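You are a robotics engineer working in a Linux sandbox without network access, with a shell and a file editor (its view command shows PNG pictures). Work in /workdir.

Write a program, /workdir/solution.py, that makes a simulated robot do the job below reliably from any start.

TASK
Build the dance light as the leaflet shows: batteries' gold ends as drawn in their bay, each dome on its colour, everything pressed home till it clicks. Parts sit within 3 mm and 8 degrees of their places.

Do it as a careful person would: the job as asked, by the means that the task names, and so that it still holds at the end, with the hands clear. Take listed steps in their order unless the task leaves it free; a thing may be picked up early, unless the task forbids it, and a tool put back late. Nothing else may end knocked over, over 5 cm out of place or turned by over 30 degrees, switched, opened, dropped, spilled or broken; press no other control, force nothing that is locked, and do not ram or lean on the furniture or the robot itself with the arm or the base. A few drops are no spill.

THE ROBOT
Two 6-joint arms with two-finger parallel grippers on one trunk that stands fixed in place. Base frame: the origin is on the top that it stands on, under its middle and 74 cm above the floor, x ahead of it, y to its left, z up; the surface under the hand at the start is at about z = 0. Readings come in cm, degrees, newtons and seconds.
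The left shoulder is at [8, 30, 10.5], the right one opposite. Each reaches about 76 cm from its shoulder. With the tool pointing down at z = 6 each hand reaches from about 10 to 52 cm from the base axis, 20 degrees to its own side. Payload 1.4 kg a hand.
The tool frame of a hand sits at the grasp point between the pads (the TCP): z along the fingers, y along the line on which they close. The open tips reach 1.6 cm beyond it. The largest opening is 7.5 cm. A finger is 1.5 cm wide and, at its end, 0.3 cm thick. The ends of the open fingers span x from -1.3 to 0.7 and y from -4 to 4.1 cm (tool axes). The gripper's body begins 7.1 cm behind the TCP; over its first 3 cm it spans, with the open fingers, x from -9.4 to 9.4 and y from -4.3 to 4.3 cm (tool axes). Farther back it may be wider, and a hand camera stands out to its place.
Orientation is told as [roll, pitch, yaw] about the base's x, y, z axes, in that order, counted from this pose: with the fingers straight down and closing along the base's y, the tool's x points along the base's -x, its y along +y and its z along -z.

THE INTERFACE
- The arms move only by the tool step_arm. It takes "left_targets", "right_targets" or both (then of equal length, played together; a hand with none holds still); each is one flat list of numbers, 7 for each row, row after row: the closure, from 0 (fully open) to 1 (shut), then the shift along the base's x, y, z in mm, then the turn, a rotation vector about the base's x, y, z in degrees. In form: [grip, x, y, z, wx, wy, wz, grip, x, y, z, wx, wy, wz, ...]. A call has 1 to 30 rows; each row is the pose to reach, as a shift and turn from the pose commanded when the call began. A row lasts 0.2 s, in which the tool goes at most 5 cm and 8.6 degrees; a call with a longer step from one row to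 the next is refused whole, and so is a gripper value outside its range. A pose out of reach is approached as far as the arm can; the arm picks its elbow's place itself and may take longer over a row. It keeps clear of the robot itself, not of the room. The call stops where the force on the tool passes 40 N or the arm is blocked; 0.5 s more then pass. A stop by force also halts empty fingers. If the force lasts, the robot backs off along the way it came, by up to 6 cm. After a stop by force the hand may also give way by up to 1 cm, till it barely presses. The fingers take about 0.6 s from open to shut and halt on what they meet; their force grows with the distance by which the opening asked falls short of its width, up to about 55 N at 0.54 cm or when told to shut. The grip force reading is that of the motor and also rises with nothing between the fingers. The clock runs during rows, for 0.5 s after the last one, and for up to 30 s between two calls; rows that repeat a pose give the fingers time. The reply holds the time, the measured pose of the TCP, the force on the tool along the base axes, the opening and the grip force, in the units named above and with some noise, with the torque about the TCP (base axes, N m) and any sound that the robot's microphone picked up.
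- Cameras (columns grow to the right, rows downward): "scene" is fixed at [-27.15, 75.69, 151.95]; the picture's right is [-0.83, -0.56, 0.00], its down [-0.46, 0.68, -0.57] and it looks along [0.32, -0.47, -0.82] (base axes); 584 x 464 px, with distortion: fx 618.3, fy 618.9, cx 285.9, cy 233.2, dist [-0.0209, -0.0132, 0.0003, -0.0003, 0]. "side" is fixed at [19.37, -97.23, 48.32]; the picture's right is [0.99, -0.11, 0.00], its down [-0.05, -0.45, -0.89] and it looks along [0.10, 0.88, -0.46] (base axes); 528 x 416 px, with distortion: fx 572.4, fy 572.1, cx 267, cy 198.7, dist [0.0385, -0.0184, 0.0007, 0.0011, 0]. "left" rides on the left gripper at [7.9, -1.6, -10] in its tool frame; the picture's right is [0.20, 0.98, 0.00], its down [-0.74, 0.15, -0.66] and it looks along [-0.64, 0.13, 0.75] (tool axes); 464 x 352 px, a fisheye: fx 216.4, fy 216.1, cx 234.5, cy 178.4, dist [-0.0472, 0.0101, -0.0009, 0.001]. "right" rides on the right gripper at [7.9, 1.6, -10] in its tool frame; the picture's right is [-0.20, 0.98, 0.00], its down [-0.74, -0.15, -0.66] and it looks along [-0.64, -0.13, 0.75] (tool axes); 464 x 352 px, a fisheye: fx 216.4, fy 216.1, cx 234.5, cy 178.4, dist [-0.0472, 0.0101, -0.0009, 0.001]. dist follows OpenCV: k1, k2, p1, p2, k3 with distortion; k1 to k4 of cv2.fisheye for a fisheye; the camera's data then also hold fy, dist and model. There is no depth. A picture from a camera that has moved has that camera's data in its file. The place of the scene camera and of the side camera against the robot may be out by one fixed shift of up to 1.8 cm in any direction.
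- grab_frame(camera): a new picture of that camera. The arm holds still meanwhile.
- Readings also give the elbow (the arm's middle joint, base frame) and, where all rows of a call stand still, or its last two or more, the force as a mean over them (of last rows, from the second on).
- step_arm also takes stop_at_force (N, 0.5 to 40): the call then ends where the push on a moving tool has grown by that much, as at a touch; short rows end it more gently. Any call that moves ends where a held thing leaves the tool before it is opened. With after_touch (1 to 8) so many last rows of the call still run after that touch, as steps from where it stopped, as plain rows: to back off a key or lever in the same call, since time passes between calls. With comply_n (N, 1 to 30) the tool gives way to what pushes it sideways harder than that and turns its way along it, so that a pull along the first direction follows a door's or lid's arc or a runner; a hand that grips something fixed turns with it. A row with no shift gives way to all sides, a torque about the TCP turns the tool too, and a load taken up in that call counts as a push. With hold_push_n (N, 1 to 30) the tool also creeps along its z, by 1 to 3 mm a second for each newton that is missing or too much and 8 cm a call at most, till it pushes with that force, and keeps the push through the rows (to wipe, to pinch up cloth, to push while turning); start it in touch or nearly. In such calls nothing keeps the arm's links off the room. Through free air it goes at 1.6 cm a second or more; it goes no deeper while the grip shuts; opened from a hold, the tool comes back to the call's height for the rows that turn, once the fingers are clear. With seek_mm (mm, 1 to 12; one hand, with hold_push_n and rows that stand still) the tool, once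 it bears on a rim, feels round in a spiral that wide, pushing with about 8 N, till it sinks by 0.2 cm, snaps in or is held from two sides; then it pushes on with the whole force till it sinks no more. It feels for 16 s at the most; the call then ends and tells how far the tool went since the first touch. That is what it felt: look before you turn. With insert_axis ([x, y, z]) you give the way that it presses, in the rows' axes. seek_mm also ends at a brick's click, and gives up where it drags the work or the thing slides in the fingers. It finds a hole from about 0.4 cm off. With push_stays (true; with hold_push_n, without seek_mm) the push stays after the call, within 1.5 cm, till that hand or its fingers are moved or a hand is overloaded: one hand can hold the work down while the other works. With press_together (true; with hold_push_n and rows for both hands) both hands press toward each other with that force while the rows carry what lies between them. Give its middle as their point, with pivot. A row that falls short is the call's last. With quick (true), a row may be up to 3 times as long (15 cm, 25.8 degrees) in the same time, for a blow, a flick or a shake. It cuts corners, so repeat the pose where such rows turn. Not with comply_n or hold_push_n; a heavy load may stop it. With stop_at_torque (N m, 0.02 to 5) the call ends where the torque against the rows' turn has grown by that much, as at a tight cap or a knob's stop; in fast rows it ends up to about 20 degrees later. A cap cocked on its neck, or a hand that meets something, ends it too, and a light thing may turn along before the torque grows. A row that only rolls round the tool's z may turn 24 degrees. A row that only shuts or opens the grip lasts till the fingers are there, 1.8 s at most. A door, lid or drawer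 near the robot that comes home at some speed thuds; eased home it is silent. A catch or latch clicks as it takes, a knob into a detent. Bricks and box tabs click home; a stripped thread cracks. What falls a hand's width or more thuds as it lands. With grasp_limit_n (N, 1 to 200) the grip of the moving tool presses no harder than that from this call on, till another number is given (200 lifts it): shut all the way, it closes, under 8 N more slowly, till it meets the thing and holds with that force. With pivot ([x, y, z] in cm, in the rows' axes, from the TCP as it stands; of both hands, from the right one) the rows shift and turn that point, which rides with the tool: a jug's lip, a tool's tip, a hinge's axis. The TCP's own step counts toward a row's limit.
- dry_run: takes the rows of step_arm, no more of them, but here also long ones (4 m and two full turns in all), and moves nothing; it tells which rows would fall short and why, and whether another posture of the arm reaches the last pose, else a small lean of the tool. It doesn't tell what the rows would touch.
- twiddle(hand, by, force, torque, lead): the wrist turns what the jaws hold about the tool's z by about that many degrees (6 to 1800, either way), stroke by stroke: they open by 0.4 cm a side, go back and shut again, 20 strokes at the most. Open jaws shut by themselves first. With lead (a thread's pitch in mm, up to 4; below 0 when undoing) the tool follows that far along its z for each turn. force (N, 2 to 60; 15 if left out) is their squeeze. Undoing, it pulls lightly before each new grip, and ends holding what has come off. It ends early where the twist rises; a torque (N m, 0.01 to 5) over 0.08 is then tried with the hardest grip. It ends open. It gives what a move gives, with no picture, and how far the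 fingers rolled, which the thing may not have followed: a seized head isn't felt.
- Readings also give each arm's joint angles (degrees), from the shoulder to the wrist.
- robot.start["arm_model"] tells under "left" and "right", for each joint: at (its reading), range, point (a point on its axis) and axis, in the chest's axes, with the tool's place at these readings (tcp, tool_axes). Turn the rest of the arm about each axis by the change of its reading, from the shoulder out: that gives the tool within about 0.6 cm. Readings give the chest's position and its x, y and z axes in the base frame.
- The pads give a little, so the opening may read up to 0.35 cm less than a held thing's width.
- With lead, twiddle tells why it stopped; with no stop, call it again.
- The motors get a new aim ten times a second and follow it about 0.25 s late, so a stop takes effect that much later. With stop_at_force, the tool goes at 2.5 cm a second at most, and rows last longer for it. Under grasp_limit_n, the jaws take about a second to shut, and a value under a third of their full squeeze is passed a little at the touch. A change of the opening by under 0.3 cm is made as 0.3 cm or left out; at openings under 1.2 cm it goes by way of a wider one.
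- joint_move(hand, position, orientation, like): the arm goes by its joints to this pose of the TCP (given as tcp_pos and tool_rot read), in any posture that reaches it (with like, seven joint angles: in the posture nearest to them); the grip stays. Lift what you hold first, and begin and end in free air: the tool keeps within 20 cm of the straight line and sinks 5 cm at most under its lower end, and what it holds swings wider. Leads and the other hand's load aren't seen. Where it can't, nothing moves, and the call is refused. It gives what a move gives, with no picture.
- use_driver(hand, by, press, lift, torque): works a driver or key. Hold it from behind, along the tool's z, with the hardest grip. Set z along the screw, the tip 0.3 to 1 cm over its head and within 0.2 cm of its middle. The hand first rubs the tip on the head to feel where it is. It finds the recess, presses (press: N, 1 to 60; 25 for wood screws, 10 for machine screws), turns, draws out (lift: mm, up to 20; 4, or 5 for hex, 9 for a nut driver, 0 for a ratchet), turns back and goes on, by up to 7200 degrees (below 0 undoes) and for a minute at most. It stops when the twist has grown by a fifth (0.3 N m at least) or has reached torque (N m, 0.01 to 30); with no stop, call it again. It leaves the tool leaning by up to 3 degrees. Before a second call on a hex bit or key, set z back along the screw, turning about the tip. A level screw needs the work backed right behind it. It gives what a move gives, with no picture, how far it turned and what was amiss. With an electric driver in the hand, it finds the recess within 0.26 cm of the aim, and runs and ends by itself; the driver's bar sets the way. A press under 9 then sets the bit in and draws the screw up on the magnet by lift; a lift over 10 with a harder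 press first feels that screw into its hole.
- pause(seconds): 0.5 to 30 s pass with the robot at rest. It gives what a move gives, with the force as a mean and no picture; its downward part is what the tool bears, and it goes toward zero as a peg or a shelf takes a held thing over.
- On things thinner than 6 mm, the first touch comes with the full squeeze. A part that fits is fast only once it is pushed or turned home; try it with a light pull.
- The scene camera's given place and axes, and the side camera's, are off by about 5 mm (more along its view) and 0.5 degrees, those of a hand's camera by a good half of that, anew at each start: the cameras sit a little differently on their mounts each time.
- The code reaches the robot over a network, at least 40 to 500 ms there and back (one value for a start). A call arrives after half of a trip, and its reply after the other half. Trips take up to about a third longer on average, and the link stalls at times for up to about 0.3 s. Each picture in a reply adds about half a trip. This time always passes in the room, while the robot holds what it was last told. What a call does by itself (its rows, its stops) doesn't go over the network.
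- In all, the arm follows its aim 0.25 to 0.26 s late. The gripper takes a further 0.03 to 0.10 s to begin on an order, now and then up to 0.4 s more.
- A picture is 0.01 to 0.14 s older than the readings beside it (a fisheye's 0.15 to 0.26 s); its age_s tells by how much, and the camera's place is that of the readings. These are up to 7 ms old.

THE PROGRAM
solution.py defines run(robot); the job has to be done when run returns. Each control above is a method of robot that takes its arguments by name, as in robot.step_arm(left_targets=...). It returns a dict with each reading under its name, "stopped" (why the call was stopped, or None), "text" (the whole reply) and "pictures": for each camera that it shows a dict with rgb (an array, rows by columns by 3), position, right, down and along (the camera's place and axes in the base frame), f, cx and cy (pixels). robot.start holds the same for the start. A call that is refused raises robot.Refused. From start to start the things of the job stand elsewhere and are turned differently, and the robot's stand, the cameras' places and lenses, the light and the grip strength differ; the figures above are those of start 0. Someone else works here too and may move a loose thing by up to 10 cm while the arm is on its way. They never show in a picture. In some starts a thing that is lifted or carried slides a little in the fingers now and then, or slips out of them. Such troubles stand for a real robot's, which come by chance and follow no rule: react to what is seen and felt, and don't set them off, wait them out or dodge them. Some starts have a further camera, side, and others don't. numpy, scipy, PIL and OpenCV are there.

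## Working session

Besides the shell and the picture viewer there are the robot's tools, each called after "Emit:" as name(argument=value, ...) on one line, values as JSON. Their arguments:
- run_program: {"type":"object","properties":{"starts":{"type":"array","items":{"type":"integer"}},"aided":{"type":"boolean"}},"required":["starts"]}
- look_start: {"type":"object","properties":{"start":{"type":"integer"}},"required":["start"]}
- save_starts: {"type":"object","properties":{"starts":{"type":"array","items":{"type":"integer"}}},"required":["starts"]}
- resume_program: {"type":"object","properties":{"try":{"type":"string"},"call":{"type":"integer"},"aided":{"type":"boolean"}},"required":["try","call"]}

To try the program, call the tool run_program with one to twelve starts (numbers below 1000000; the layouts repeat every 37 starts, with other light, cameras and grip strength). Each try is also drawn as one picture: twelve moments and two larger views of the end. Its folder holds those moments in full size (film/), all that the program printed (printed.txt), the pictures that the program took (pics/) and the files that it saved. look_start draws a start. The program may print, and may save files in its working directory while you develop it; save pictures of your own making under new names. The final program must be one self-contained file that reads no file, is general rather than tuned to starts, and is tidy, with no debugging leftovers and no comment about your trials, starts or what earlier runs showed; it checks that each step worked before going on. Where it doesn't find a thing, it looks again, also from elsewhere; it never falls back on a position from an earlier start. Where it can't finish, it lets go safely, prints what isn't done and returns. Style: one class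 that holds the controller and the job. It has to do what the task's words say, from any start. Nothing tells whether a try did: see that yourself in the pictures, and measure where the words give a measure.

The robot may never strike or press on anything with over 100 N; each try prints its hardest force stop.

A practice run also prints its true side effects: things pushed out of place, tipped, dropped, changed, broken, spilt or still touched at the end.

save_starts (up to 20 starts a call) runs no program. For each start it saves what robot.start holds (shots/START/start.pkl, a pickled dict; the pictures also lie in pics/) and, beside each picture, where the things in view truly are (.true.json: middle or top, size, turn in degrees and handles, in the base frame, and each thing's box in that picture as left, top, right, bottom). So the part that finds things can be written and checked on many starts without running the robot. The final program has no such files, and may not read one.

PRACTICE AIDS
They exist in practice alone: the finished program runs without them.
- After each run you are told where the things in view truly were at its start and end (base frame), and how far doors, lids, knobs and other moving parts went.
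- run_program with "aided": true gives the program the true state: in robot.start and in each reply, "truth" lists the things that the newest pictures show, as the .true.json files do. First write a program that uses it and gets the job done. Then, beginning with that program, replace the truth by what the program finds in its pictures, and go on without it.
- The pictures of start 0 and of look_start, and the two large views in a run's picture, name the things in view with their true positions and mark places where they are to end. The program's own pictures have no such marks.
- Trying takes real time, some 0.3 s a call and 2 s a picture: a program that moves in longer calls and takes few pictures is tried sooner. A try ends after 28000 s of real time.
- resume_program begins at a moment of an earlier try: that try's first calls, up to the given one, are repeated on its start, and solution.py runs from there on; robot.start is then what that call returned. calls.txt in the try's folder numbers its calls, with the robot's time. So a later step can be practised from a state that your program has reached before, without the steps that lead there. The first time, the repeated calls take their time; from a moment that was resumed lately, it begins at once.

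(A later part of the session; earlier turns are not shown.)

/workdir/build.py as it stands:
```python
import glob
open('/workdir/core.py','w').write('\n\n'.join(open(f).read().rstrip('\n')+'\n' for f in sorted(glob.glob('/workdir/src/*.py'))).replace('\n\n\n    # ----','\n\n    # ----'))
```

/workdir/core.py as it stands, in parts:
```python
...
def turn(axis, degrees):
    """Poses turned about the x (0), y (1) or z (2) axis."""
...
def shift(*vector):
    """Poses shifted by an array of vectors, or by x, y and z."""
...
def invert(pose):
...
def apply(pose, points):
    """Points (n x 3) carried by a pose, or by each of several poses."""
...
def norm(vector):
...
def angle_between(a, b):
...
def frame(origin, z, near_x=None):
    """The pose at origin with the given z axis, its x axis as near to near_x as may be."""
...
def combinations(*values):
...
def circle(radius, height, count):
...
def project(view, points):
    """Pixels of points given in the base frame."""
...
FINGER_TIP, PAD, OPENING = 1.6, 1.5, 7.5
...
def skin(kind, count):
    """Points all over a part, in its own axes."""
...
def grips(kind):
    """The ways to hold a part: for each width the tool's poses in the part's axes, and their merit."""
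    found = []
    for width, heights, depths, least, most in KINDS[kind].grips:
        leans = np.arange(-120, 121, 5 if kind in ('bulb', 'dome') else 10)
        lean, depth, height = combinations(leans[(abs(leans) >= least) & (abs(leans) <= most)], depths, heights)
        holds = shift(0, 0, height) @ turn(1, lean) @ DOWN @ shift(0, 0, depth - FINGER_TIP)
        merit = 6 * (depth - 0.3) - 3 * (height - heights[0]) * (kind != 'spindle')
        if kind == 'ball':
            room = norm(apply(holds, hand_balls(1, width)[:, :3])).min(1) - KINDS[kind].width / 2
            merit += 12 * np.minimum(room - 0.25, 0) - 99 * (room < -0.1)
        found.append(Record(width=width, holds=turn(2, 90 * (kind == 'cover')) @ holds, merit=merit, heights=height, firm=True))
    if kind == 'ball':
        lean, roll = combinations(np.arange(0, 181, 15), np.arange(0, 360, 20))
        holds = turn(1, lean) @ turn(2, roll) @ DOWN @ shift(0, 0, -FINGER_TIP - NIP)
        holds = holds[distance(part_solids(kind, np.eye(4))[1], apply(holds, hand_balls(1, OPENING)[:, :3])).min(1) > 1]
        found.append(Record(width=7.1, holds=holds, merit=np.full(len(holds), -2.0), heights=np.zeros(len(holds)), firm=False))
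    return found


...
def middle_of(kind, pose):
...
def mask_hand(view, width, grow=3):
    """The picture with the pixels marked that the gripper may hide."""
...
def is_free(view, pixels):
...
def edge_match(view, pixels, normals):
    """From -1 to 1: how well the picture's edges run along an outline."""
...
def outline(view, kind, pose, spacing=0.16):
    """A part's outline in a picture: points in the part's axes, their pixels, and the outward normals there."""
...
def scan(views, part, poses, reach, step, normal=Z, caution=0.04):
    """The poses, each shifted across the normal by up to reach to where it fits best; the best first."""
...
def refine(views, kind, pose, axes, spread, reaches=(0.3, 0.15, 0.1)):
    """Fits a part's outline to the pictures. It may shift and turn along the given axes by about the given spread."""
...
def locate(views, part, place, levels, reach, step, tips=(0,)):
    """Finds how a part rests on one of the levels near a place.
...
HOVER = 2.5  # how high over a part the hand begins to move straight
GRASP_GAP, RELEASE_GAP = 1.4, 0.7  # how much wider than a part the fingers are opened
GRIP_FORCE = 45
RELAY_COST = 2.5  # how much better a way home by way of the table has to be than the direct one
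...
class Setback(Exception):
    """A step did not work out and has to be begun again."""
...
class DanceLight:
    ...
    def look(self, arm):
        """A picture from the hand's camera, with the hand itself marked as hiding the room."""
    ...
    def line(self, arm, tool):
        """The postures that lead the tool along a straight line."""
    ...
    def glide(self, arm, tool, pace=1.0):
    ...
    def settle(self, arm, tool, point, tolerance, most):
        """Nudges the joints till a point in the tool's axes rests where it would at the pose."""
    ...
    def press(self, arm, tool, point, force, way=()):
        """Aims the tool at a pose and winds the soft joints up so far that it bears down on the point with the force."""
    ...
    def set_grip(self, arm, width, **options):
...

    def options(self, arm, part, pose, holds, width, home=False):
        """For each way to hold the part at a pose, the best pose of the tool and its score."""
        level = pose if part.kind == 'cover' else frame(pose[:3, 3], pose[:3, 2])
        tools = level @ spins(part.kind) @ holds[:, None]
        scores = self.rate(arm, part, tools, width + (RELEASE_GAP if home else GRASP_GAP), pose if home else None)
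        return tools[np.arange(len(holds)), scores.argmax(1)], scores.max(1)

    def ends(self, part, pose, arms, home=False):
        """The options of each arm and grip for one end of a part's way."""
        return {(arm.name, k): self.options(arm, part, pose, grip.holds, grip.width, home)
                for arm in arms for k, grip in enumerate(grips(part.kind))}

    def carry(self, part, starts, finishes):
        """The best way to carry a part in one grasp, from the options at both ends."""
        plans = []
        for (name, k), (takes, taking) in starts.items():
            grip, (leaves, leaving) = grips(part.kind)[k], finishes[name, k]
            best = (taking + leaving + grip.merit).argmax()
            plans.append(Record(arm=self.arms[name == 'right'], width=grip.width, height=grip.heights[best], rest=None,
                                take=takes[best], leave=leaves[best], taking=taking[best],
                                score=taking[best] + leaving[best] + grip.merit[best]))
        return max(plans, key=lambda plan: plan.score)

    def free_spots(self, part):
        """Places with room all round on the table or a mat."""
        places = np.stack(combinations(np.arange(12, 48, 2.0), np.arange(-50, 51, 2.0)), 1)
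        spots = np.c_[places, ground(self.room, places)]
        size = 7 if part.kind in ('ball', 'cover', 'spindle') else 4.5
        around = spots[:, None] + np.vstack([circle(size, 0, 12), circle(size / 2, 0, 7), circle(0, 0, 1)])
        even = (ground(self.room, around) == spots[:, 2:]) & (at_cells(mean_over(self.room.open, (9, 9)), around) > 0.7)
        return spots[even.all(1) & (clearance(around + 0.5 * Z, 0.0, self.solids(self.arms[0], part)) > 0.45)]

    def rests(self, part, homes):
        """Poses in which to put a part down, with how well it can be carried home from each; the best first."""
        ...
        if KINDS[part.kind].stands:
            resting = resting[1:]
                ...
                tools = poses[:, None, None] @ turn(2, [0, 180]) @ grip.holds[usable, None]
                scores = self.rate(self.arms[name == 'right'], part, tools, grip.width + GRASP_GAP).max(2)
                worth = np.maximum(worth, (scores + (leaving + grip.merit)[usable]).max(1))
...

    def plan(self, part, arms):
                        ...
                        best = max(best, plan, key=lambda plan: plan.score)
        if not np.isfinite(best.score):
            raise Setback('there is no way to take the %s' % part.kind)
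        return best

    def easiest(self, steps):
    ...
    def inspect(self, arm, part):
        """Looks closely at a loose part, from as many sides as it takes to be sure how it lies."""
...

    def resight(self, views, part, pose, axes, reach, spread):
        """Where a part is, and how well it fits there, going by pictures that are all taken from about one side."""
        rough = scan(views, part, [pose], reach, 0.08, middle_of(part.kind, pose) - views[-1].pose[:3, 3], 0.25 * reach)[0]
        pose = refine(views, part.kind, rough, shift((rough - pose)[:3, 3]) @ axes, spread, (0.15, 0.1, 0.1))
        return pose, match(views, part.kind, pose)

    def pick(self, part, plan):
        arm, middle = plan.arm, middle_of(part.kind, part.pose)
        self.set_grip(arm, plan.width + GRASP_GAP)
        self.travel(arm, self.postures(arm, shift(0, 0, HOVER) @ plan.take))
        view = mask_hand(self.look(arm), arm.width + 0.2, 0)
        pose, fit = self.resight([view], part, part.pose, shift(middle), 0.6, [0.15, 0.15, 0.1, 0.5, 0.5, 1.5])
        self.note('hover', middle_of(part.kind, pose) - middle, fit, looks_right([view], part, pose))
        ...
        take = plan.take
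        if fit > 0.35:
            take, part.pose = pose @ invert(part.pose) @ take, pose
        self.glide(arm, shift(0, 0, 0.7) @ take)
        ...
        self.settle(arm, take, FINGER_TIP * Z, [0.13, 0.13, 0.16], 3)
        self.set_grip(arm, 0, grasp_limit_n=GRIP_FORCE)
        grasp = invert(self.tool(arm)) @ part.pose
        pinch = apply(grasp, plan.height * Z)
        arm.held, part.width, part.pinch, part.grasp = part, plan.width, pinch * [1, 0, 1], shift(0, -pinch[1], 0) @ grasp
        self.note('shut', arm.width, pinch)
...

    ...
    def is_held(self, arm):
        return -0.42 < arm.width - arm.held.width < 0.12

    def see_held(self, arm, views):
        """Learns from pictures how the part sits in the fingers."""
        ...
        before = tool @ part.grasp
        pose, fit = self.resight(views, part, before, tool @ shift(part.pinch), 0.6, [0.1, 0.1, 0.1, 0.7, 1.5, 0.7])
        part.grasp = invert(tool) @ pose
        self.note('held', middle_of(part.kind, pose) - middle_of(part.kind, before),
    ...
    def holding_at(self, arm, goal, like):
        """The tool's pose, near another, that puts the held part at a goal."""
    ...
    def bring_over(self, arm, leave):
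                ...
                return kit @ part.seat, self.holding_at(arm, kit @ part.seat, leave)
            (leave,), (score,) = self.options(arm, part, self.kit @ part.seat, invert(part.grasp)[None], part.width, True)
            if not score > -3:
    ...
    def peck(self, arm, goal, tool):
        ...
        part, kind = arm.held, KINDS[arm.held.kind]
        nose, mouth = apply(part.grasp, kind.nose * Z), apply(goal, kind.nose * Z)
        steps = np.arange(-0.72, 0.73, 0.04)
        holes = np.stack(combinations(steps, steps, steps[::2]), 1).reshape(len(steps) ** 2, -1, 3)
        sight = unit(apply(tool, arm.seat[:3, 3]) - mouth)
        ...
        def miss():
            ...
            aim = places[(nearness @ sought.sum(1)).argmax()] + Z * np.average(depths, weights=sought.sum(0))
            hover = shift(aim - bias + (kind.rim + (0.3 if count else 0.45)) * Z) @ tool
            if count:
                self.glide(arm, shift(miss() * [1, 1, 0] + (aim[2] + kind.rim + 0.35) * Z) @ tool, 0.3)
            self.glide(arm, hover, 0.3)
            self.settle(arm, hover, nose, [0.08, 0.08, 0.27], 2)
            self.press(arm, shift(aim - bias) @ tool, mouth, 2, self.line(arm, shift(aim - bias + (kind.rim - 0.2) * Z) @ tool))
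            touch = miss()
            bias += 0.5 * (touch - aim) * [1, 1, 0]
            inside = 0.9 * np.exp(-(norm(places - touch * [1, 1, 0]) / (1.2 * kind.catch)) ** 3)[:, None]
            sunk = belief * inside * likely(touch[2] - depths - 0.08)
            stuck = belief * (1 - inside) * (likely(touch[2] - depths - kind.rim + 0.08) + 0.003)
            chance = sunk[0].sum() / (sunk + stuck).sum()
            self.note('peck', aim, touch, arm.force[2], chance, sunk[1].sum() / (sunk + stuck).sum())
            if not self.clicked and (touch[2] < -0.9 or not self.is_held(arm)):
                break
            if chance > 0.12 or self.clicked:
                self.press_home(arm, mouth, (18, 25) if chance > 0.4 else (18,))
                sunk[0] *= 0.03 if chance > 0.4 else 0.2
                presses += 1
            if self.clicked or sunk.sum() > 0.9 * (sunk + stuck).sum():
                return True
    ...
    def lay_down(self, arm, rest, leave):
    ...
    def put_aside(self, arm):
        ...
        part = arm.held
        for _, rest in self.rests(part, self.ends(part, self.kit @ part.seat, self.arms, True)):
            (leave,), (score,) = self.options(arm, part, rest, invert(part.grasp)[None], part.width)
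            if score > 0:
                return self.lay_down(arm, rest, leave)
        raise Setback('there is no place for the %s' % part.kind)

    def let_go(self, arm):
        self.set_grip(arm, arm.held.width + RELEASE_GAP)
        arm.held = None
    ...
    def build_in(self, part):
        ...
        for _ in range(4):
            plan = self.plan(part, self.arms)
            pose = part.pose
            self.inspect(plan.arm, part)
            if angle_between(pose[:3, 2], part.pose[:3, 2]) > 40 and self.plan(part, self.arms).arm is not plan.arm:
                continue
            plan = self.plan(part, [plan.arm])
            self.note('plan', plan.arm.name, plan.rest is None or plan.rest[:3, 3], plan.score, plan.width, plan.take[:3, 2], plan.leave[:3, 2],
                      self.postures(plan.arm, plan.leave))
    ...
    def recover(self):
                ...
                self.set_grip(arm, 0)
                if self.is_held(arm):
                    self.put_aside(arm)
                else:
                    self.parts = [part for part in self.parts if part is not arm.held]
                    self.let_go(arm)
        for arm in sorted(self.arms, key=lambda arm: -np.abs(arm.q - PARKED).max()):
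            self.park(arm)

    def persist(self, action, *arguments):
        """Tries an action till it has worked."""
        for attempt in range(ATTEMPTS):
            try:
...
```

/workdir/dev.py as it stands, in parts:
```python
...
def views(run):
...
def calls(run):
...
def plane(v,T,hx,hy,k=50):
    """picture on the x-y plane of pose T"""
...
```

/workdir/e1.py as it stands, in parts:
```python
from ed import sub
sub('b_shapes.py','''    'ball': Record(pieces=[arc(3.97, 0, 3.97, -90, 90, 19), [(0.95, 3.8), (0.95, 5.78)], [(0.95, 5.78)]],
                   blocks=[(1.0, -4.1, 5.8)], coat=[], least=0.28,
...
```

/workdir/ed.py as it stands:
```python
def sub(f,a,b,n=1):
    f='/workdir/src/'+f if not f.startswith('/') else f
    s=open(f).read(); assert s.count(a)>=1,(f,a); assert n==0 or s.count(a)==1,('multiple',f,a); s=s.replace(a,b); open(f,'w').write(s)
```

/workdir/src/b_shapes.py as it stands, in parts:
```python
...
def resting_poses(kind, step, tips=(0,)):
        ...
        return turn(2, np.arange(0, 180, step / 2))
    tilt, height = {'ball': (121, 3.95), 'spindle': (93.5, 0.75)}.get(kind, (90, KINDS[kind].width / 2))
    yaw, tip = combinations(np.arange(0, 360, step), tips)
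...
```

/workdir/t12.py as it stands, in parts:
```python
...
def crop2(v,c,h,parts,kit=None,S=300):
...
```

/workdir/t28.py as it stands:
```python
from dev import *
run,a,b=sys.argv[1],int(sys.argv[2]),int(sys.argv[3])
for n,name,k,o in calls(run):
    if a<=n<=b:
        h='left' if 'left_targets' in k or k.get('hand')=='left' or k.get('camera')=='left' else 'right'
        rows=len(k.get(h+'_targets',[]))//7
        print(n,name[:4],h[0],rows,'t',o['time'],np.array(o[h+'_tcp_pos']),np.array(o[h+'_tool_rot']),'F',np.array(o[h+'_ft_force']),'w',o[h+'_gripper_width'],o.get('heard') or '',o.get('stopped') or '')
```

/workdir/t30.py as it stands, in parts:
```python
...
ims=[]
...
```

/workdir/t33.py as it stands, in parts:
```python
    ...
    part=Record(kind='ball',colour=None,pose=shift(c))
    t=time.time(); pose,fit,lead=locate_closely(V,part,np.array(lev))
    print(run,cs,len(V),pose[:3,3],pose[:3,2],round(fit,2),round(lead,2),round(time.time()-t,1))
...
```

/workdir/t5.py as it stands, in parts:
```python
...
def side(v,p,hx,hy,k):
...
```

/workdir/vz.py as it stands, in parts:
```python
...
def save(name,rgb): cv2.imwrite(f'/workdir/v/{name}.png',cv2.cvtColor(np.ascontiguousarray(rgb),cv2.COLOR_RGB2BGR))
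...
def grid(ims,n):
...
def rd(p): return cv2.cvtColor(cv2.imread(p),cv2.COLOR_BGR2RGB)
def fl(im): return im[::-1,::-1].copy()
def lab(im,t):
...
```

View /workdir/v/a.png

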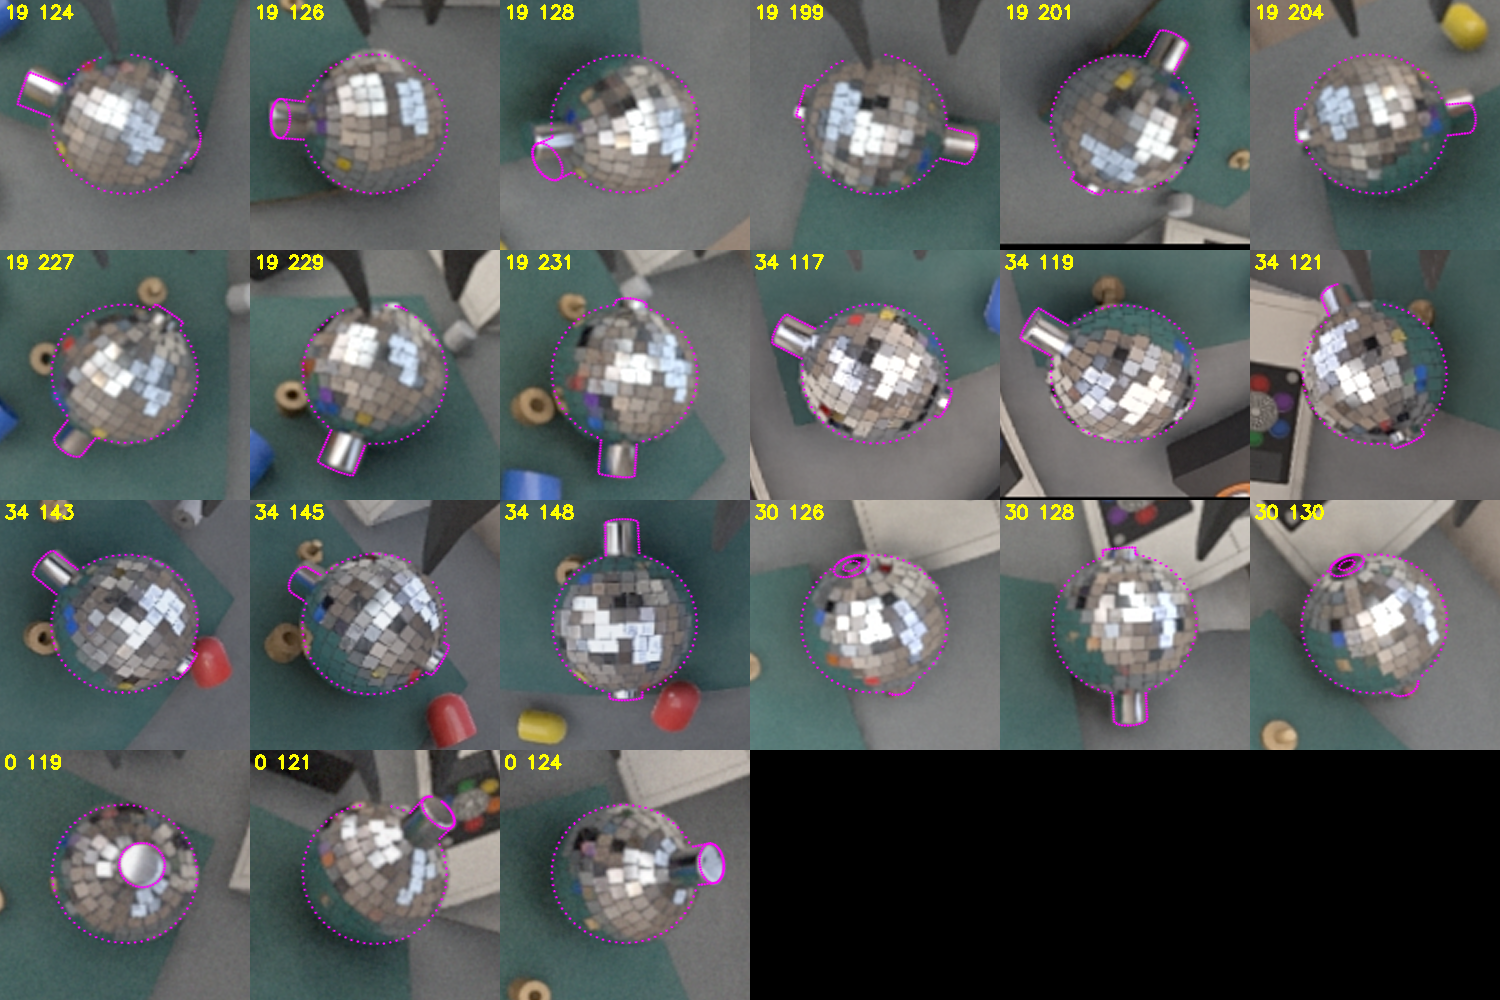

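```bash
cd /workdir && python3 - <<'EOF'
from ed import sub
sub('b_shapes.py',"'ball': (121, 3.95)","'ball': (119, 3.78)")
EOF
python3 build.py && sed -i 's/for run,cs,lev in (\(.*\)):$/for run,cs,lev in (\1)[:int(sys.argv[1])]:/' t33.py && python3 t33.py 7 && python3 - <<'EOF'
import vz
vz.save('a',vz.rd('v/a.png')[:250])
EOF
```

```text
024_start19 (124, 126, 128) 3 [ 40.47 -31.2    4.49] [-0.96 -0.01  0.28] 0.34 0.13 4.6
024_start19 (200, 202, 204) 3 [ 40.41 -31.64   4.44] [-0.87 -0.02 -0.49] 0.26 0.02 4.6
024_start19 (227, 229, 231) 3 [ 37.52 -23.68   4.58] [-0.47 -0.84 -0.26] 0.61 0.23 3.8
024_start34 (117, 119, 121) 3 [44.6  -5.57  4.51] [ 0.74 -0.67  0.02] 0.62 0.29 6.5
024_start34 (144, 146, 148) 3 [ 41.72 -16.36   4.5 ] [ 0.01  0.88 -0.48] 0.59 0.3 3.4
024_start30 (126, 128, 130) 3 [51.73 -8.25  3.79] [ 0.12 -0.87 -0.48] 0.62 0.26 3.5
024_start0 (120, 122, 124) 3 [ 45.39 -28.45   5.22] [-0.01 -0.    1.  ] 0.66 0.47 3.8
```

View /workdir/v/a.png

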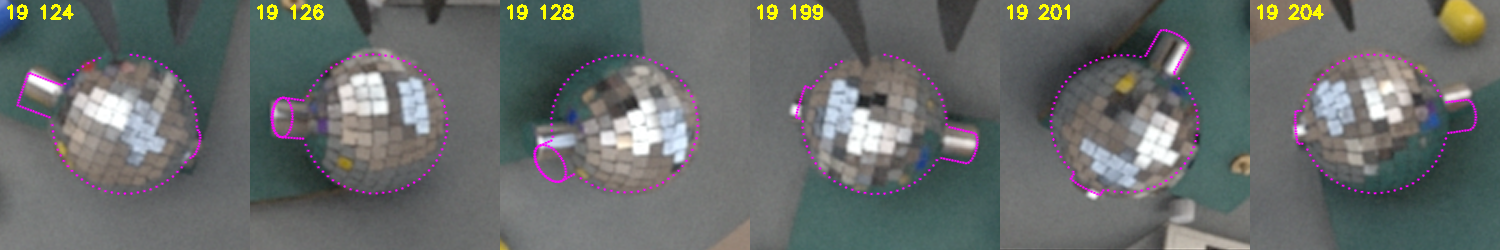

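```bash
cd /workdir && sed 's/np.array(lev))/np.array([.8,1.3,1.8]))/' t33.py > t34.py && python3 t34.py 2
```

```text
024_start19 (124, 126, 128) 3 [ 40.47 -31.2    4.49] [-0.96 -0.01  0.28] 0.34 0.13 10.8
024_start19 (200, 202, 204) 3 [ 40.38 -31.8    5.02] [-0.87 -0.04 -0.49] 0.47 0.23 13.1
```

View /workdir/v/a.png

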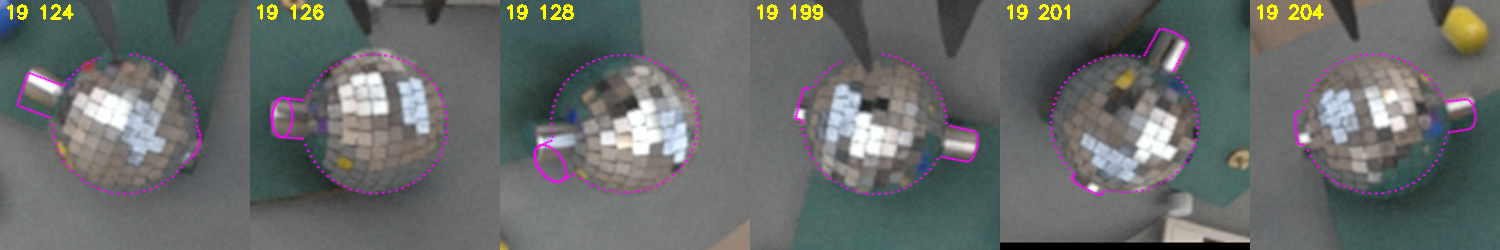

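```bash
cd /workdir && cat > t34.py <<'EOF'
from t30 import *
run=sys.argv[1]; c=np.array(eval(sys.argv[2])); last=int(sys.argv[3]); lev=float(sys.argv[4])
T={n:o['time'] for n,_,_,o in calls(run)}
V=[v for v in views(run) if v.call<=last and not v.held and norm(v.pose[:3,3]-c)<33 and is_free(v,project(v,c+circle(3,0,8))).mean()>.8]
part=Record(kind='ball',colour=None,pose=shift(c)); ims=[]
for v in V[-12:]:
    pose,fit,lead=locate([v],part,c,np.array([lev]),2,15,(-45,-30,-15,0))
    print(v.call,T[v.call],pose[:3,3],pose[:3,2],round(fit,2),round(lead,2))
    ims.append(vz.lab(plane(v,shift(c[0],c[1],lev+2.5),8,8,15),v.call))
vz.save('a',vz.grid(ims,6))
EOF
python3 t34.py 024_start19 "[40.4,-31.3,4.6]" 206 .8
```

```text
Traceback (most recent call last):
  File "/workdir/t34.py", line 3, in <module>
    T={n:o['time'] for n,_,_,o in calls(run)}
         ~^^^^^^^^
KeyError: 'time'
```

View /workdir/v/a.png

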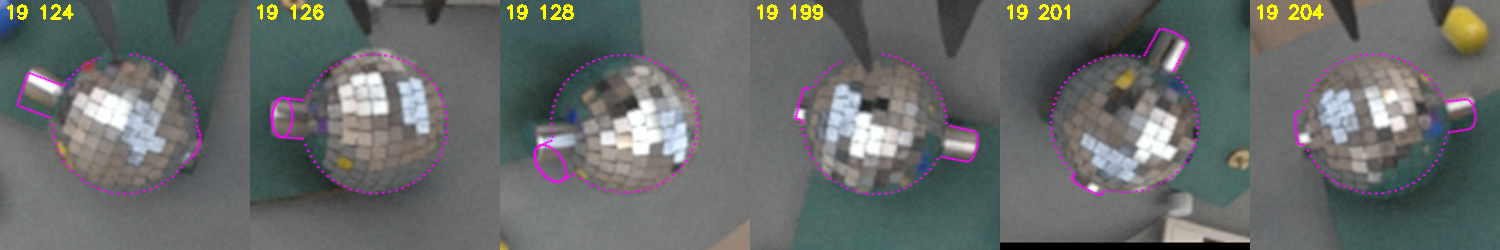

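```bash
cd /workdir && sed -i "s/T={n:o\['time'\] for n,_,_,o in calls(run)}/T={n+k:o['time'] for k in (1,0) for n,_,_,o in calls(run) if 'time' in o}/" t34.py && sed -i "s/o\['time'\],np.array/o.get('time'),np.array/; s/    if a<=n<=b:/    if a<=n<=b and 'time' in o:/" t28.py && python3 t34.py 024_start19 "[40.4,-31.3,4.6]" 206 .8
```

```text
128 247.3 [ 40.48 -31.47   4.58] [-0.93  0.25  0.28] 0.42 0.08
130 252.0 [ 40.38 -31.33   4.53] [-0.86 -0.45 -0.24] 0.37 0.03
150 287.6 [ 40.92 -31.77   4.68] [-0.85 -0.2  -0.49] 0.47 0.07
152 289.3 [ 40.42 -31.06   4.54] [ 0.48 -0.85 -0.24] 0.13 0.03
154 291.1 [ 40.87 -31.17   4.58] [-0.85 -0.19 -0.48] 0.36 0.07
156 294.6 [ 40.6  -31.03   4.56] [-0.44 -0.87 -0.25] 0.51 0.02
182 342.6 [ 40.46 -31.12   4.51] [-0.87  0.02 -0.49] 0.68 0.01
191 355.6 [ 40.11 -31.31   4.58] [-0.98 -0.22  0.02] 0.58 0.26
199 389.7 [ 40.5  -31.77   4.59] [ 0.77  0.41 -0.49] 0.39 0.02
201 392.6 [ 40.48 -31.57   4.75] [-0.87 -0.02 -0.48] 0.69 0.21
204 397.1 [ 40.33 -31.71   4.58] [-0.5  -0.83 -0.24] 0.44 0.05
206 400.9 [ 40.52 -32.19   4.57] [-0.48 -0.84 -0.24] 0.41 0.05
```

View /workdir/v/a.png

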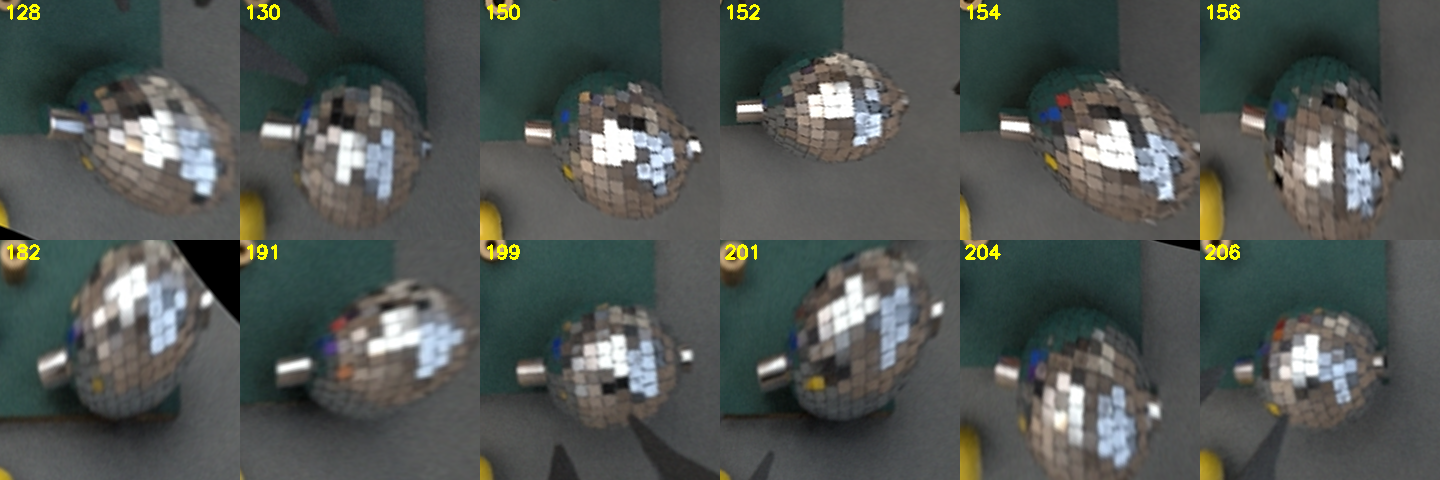

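```bash
cd /workdir && cat > e1.py <<'EOF'
from ed import sub
# grips carry their opening and the range of widths that count as a hold
sub('b_shapes.py','''        found.append(Record(width=width, holds=turn(2, 90 * (kind == 'cover')) @ holds, merit=merit, heights=height, firm=True))
''','''        found.append(Record(holds=turn(2, 90 * (kind == 'cover')) @ holds, merit=merit, heights=height, firm=True,
                            width=width, opening=width + (2.6 if kind == 'ball' else 1.4), play=(-0.42, 0.12)))
''')
sub('b_shapes.py','''        found.append(Record(width=7.1, holds=holds, merit=np.full(len(holds), -2.0), heights=np.zeros(len(holds)), firm=False))
''','''        found.append(Record(holds=holds, merit=np.full(len(holds), -2.0), heights=np.zeros(len(holds)), firm=False,
                            width=7.0, opening=OPENING, play=(-1.2, 0.4)))
''')
sub('b_shapes.py','''    """The ways to hold a part: for each width the tool's poses in the part's axes, and their merit."""''',
'''    """The ways to hold a part: the tool's poses in the part's axes and their merit. Only a firm grip can press it home."""''')
sub('k_control.py','''GRASP_GAP, RELEASE_GAP = 1.4, 0.7  # how much wider than a part the fingers are opened''','''RELEASE_GAP = 0.7  # how much wider than a part the fingers are opened to let it go''')
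sub('m_plan.py','''    def options(self, arm, part, pose, holds, width, home=False):''','''    def options(self, arm, part, pose, holds, grip, home=False):''')
sub('m_plan.py','''width + (RELEASE_GAP if home else GRASP_GAP), pose if home else None)''','''grip.width + RELEASE_GAP if home else grip.opening, pose if home else None)''')
sub('m_plan.py','''        return {(arm.name, k): self.options(arm, part, pose, grip.holds, grip.width, home)
                for arm in arms for k, grip in enumerate(grips(part.kind))}''','''        return {(arm.name, k): self.options(arm, part, pose, grip.holds, grip, home)
                for arm in arms for k, grip in enumerate(grips(part.kind)) if grip.firm or not home}''')
sub('m_plan.py','''        for (name, k), (takes, taking) in starts.items():
            grip, (leaves, leaving) = grips(part.kind)[k], finishes[name, k]
''','''        for name, k in sorted(starts.keys() & finishes.keys()):
            grip, (takes, taking), (leaves, leaving) = grips(part.kind)[k], starts[name, k], finishes[name, k]
''')
sub('m_plan.py','width=grip.width, height','grip=grip, height')
sub('m_plan.py','tools, grip.width + GRASP_GAP).max(2)','tools, grip.opening).max(2)')
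sub('m_plan.py','''        if not np.isfinite(best.score):
            raise Setback('there is no way to take the %s' % part.kind)
        return best
''','''        if not np.isfinite(best.score):
            best.arm = min(arms, key=lambda arm: -arm.side * part.pose[1, 3])
        return best
''')
sub('n_handle.py','''    def resight(self, views, part, pose, axes, reach, spread):
        """Where a part is, and how well it fits there, going by pictures that are all taken from about one side."""
        rough = scan(views, part, [pose], reach, 0.08, middle_of(part.kind, pose) - views[-1].pose[:3, 3], 0.25 * reach)[0]
        pose = refine(views, part.kind, rough, shift((rough - pose)[:3, 3]) @ axes, spread, (0.15, 0.1, 0.1))
''','''    def resight(self, views, part, pose, axes, spread, sways=(0,)):
        """Where a part is, and how well it fits there, going by pictures that are all taken from about one side."""
        poses = axes @ turn(1, np.array(sways)) @ invert(axes) @ pose
        rough = scan(views, part, poses, 0.6, 0.08, middle_of(part.kind, pose) - views[-1].pose[:3, 3], 0.15)[0]
        pose = refine(views, part.kind, rough, rough @ invert(pose) @ axes, spread, (0.15, 0.1, 0.1))
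''')
sub('n_handle.py','''        self.set_grip(arm, plan.width + GRASP_GAP)''','''        self.set_grip(arm, plan.grip.opening)''')
sub('n_handle.py','''shift(middle), 0.6, [0.15''','''shift(middle), [0.15''')
sub('n_handle.py','''        if fit > 0.35:
            take,''','''        if fit > 0.35 + 0.1 * (part.kind == 'ball'):
            take,''')
sub('n_handle.py','''        self.set_grip(arm, 0, grasp_limit_n=GRIP_FORCE)''','''        self.set_grip(arm, 0, grasp_limit_n=GRIP_FORCE if plan.grip.firm else NIP_FORCE)''')
sub('k_control.py','GRIP_FORCE = 45','GRIP_FORCE, NIP_FORCE = 45, 15')
sub('n_handle.py','''        arm.held, part.width, part.pinch, part.grasp = part, plan.width, pinch * [1, 0, 1], shift(0, -pinch[1], 0) @ grasp''',
'''        arm.held, part.grip, part.pinch, part.grasp = part, plan.grip, pinch * [1, 0, 1], shift(0, -pinch[1], 0) @ grasp''')
sub('n_handle.py','''        return -0.42 < arm.width - arm.held.width < 0.12''','''        grip = arm.held.grip
        return grip.play[0] < arm.width - grip.width < grip.play[1]''')
sub('n_handle.py','''        pose, fit = self.resight(views, part, before, tool @ shift(part.pinch), 0.6, [0.1, 0.1, 0.1, 0.7, 1.5, 0.7])
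''','''        sways = np.arange(-24, 25, 2) if part.kind == 'ball' else (0,)
        pose, fit = self.resight(views, part, before, tool @ shift(part.pinch), [0.1, 0.1, 0.1, 0.7, 1.5, 0.7], sways)
''')
sub('n_handle.py','invert(part.grasp)[None], part.width, True)','invert(part.grasp)[None], part.grip, True)')
sub('n_handle.py','''        nose, mouth = apply(part.grasp, kind.nose * Z), apply(goal, kind.nose * Z)
''','''        nose, mouth = apply(part.grasp, kind.nose * Z), apply(goal, kind.nose * Z)
        swings = norm(nose - part.pinch) > 6  # held so far from its nose, a part is turned in the fingers by a touch
''')
sub('n_handle.py','''            hover = shift(aim - bias + (kind.rim + (0.3 if count else 0.45)) * Z) @ tool
            if count:
                self.glide(arm, shift(miss() * [1, 1, 0] + (aim[2] + kind.rim + 0.35) * Z) @ tool, 0.3)
            self.glide(arm, hover, 0.3)
            self.settle(arm, hover, nose, [0.08, 0.08, 0.27], 2)
            self.press(arm, shift(aim - bias) @ tool, mouth, 2, self.line(arm, shift(aim - bias + (kind.rim - 0.2) * Z) @ tool))
            touch = miss()
''','''            if count:
                self.glide(arm, shift(miss() * [1, 1, 0] + (aim[2] + kind.rim + 0.35) * Z) @ tool, 0.3)
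                if swings:
                    self.see_held(arm, [self.look(arm)])
                    nose, tool = apply(part.grasp, kind.nose * Z), self.holding_at(arm, goal, tool)
            seated = shift(aim - bias) @ tool
            hover = shift(0, 0, kind.rim + (0.3 if count else 0.45)) @ seated
            self.glide(arm, hover, 0.3)
            self.settle(arm, hover, nose, [0.08, 0.08, 0.27], 2)
            way = self.line(arm, shift(0, 0, kind.rim - 0.2) @ seated)
            for height in (kind.rim / 2, 0) if swings else (0,):
                self.press(arm, shift(0, 0, height) @ seated, mouth, 2, way)
                touch, way = miss(), ()
                if touch[2] > aim[2] + height + 0.3:
                    break
''')
sub('n_handle.py','''            if self.clicked or sunk.sum() > 0.9 * (sunk + stuck).sum():''','''            if self.clicked or sunk.sum() > 0.9 * (sunk + stuck).sum() and not swings:''')
sub('n_handle.py','''        for _, rest in self.rests(part, self.ends(part, self.kit @ part.seat, self.arms, True)):
            (leave,), (score,) = self.options(arm, part, rest, invert(part.grasp)[None], part.width)
            if score > 0:
                return self.lay_down(arm, rest, leave)
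        raise Setback('there is no place for the %s' % part.kind)
''','''        if self.is_held(arm):
            self.see_held(arm, [self.look(arm)])
        rests = [rest for _, rest in self.rests(part, self.ends(part, self.kit @ part.seat, self.arms, True))[:300]]
        as_held = shift(0, 0, -(skin(part.kind, 8) @ (self.tool(arm) @ part.grasp)[2, :3]).min())
        as_held[:3, :3] = (self.tool(arm) @ part.grasp)[:3, :3]
        for rest in rests + list(shift(self.free_spots(part)) @ as_held):
            (leave,), (score,) = self.options(arm, part, rest, invert(part.grasp)[None], part.grip)
            if score > 0:
                return self.lay_down(arm, rest, leave)
        raise Setback('there is no place for the %s' % part.kind)
''')
sub('n_handle.py','''        if self.is_held(arm):
            self.see_held(arm, [self.look(arm)])
        rests =''','''        rests =''')
sub('n_handle.py','arm.held.width + RELEASE_GAP','arm.held.grip.width + RELEASE_GAP')
sub('n_handle.py','''            plan = self.plan(part, self.arms)
            pose = part.pose
            self.inspect(plan.arm, part)
            if angle_between(pose[:3, 2], part.pose[:3, 2]) > 40 and self.plan(part, self.arms).arm is not plan.arm:
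                continue
            plan = self.plan(part, [plan.arm])
''','''            arm, pose = self.plan(part, self.arms).arm, part.pose
            self.inspect(arm, part)
            plan = self.plan(part, self.arms if angle_between(pose[:3, 2], part.pose[:3, 2]) > 40 else [arm])
            if plan.arm is not arm:
                continue
            if not np.isfinite(plan.score):
                raise Setback('there is no way to take the %s' % part.kind)
''')
sub('n_handle.py','plan.score, plan.width,','plan.score, plan.grip.width,')
sub('m_plan.py','''        size = 7 if part.kind in ('ball', 'cover', 'spindle') else 4.5
''','''        size = 6.5 if part.kind in ('ball', 'cover', 'spindle') else 4.5
''')
EOF
python3 e1.py && python3 build.py && grep -n "GRASP_GAP\|\.width" core.py | grep -v "arm.width\|KINDS" ; cat > t35.py <<'EOF'
from t12 import *
d=DanceLight.__new__(DanceLight); ims=[]
for run in ('024_start19','024_start34','024_start0','025_start0'):
    V=[v for v in views(run) if v.held and v.held['kind']=='ball']; grasp=None
    for a,v in zip(V,V[1:]):
        if v.call-a.call==2 and norm(v.pose[:3,3]-a.pose[:3,3])<5:
            part=Record(**v.held); 
            if grasp is not None: part.grasp=grasp
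            res=[]
            for W in ([a,v],[v],[a]):
                W=[mask_hand(w,w.width+.3,0) for w in W]
                for w in W: w.pose,w.plain=v.tool@invert(w.tool)@w.pose,False
                before=v.tool@part.grasp; t=time.time()
                pose,fit=d.resight(W,part,before,v.tool@shift(part.pinch),[.1,.1,.1,.7,1.5,.7],np.arange(-24,25,2))
                res.append(pose)
                print(run,v.call,len(W),'nose',apply(pose,-4.25*Z)-apply(before,-4.25*Z),'ang',round(angle_between(pose[:3,2],before[:3,2]),1),round(fit,2),round(time.time()-t,1))
            grasp=invert(v.tool)@res[0]
            ims.append(vz.lab(vz.fl(crop2(v,res[0][:3,3]+2*res[0][:3,2],6,[('ball',res[0])],None,350)),f'{run[9:]} {v.call}'))
vz.save('a',vz.grid(ims,4))
EOF
python3 t35.py
```

```text
1493:        scores = self.rate(arm, part, tools, grip.width + RELEASE_GAP if home else grip.opening, pose if home else None)
1794:        self.set_grip(arm, arm.held.grip.width + RELEASE_GAP)
1808:            self.note('plan', plan.arm.name, plan.rest is None or plan.rest[:3, 3], plan.score, plan.grip.width, plan.take[:3, 2], plan.leave[:3, 2],
024_start19 255 2 nose [-2.67  0.48  0.38] ang 16.3 1.0 0.4
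024_start19 255 1 nose [-2.78  0.61  0.41] ang 17.1 0.88 0.2
024_start19 255 1 nose [-2.51  0.45  0.36] ang 15.4 1.02 0.2
024_start19 331 2 nose [ 0.21  0.2  -0.08] ang 1.5 1.04 0.4
024_start19 331 1 nose [-0.07  0.16  0.03] ang 1.2 0.95 0.2
024_start19 331 1 nose [ 1.38 -0.36 -0.34] ang 8.6 1.1 0.2
024_start19 410 2 nose [-0.16  0.05  0.03] ang 1.5 1.22 0.3
024_start19 410 1 nose [-0.3   0.06  0.08] ang 2.2 1.15 0.2
024_start19 410 1 nose [-0.31  0.04  0.08] ang 2.3 1.14 0.2
024_start34 168 2 nose [ 1.28  0.58 -0.04] ang 11.6 0.58 0.4
024_start34 168 1 nose [ 0.52  0.36 -0.17] ang 6.9 0.71 0.2
024_start34 168 1 nose [ 1.12  0.58 -0.05] ang 10.2 0.72 0.2
024_start34 237 2 nose [-0.2  0.  -0. ] ang 1.9 0.82 0.4
024_start34 237 1 nose [-0.2   0.01  0.01] ang 1.9 0.79 0.2
024_start34 237 1 nose [-0.21  0.02 -0.01] ang 2.0 0.81 0.2
024_start34 305 2 nose [-0.06  0.02 -0.04] ang 0.4 0.87 0.4
024_start34 305 1 nose [-0.05  0.01 -0.02] ang 0.3 0.77 0.2
024_start34 305 1 nose [-0.06  0.02 -0.03] ang 0.4 0.88 0.2
024_start0 143 2 nose [-2.79  1.09  0.39] ang 16.3 0.76 0.4
024_start0 143 1 nose [ 0.18 -0.06 -0.04] ang 1.3 0.72 0.2
024_start0 143 1 nose [-2.85  1.11  0.39] ang 16.6 0.77 0.2
025_start0 61 2 nose [ 0.11 -0.1  -0.05] ang 1.0 0.71 0.4
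025_start0 61 1 nose [ 0.09 -0.06 -0.03] ang 0.9 0.76 0.2
025_start0 61 1 nose [ 0.05 -0.14 -0.02] ang 0.8 0.63 0.2
```

View /workdir/v/a.png

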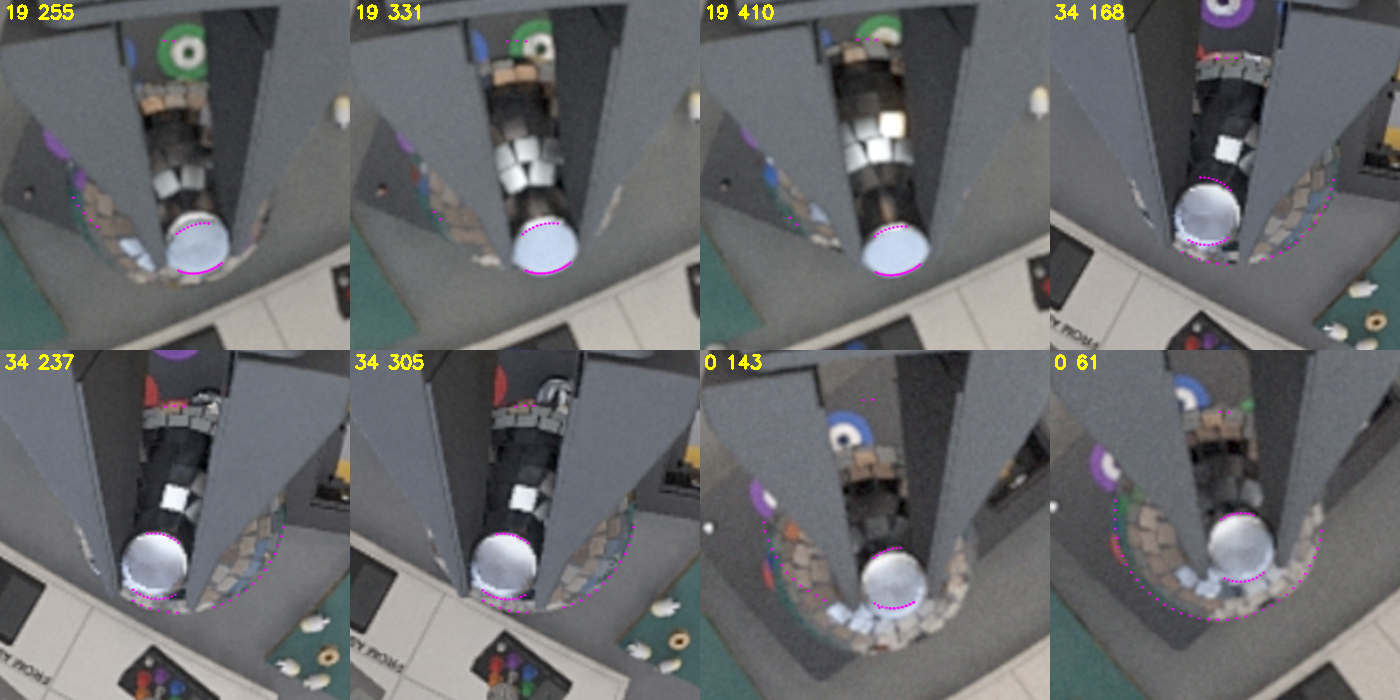

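```bash
cd /workdir && cat > t36.py <<'EOF'
from t12 import *
np.set_printoptions(precision=0,linewidth=220)
sw=np.arange(-24,25,2); print(sw)
for run in ('024_start19','024_start34','024_start0','025_start0'):
    V=[v for v in views(run) if v.held and v.held['kind']=='ball']
    for i,(a,v) in enumerate(zip(V,V[1:])):
        if v.call-a.call==2 and norm(v.pose[:3,3]-a.pose[:3,3])<5:
            part=Record(**v.held)
            W=[mask_hand(w,w.width+.3,0) for w in V[i-2:i+2]]
            for w in W: w.pose,w.plain=v.tool@invert(w.tool)@w.pose,False
            ax=v.tool@shift(part.pinch); before=v.tool@part.grasp
            steps=.08*np.arange(-7,8); shifts=apply(frame(np.zeros(3),before[:3,3]-v.pose[:3,3]),np.stack(combinations(steps,steps,[0]),1))
            for mode in (0,1):
              out=[]
              for s in sw:
                pose=ax@turn(1,s)@invert(ax)@before; tot=0;F=[]
                for w in W[-2:] if mode==0 else W:
                    rim=outline(w,'ball',pose); m=pose[:3,3]
                    px=rim.pixels+(project(w,m+shifts)-project(w,m))[:,None]
                    F.append(edge_match(w,px,rim.normals)-.3)
                F=np.array(F); tot=F.mean(0).sum(1)
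                out.append((tot-5*norm(shifts)).max())
              out=np.array(out); print(run[9:],v.call,mode,sw[out.argmax()],out)
EOF
python3 t36.py
```

```text
[-24 -22 -20 -18 -16 -14 -12 -10  -8  -6  -4  -2   0   2   4   6   8  10  12  14  16  18  20  22  24]
19 255 0 -16 [25. 26. 28. 27. 29. 26. 24. 25. 25. 26. 29. 26. 23. 24. 29. 26. 21. 22. 22. 16. 12. 12.  8.  6.  5.]Traceback (most recent call last):
  File "/workdir/t36.py", line 21, in <module>
    F=np.array(F); tot=F.mean(0).sum(1)
ValueError: setting an array element with a sequence. The requested array has an inhomogeneous shape after 2 dimensions. The detected shape was (4, 225) + inhomogeneous part.
```

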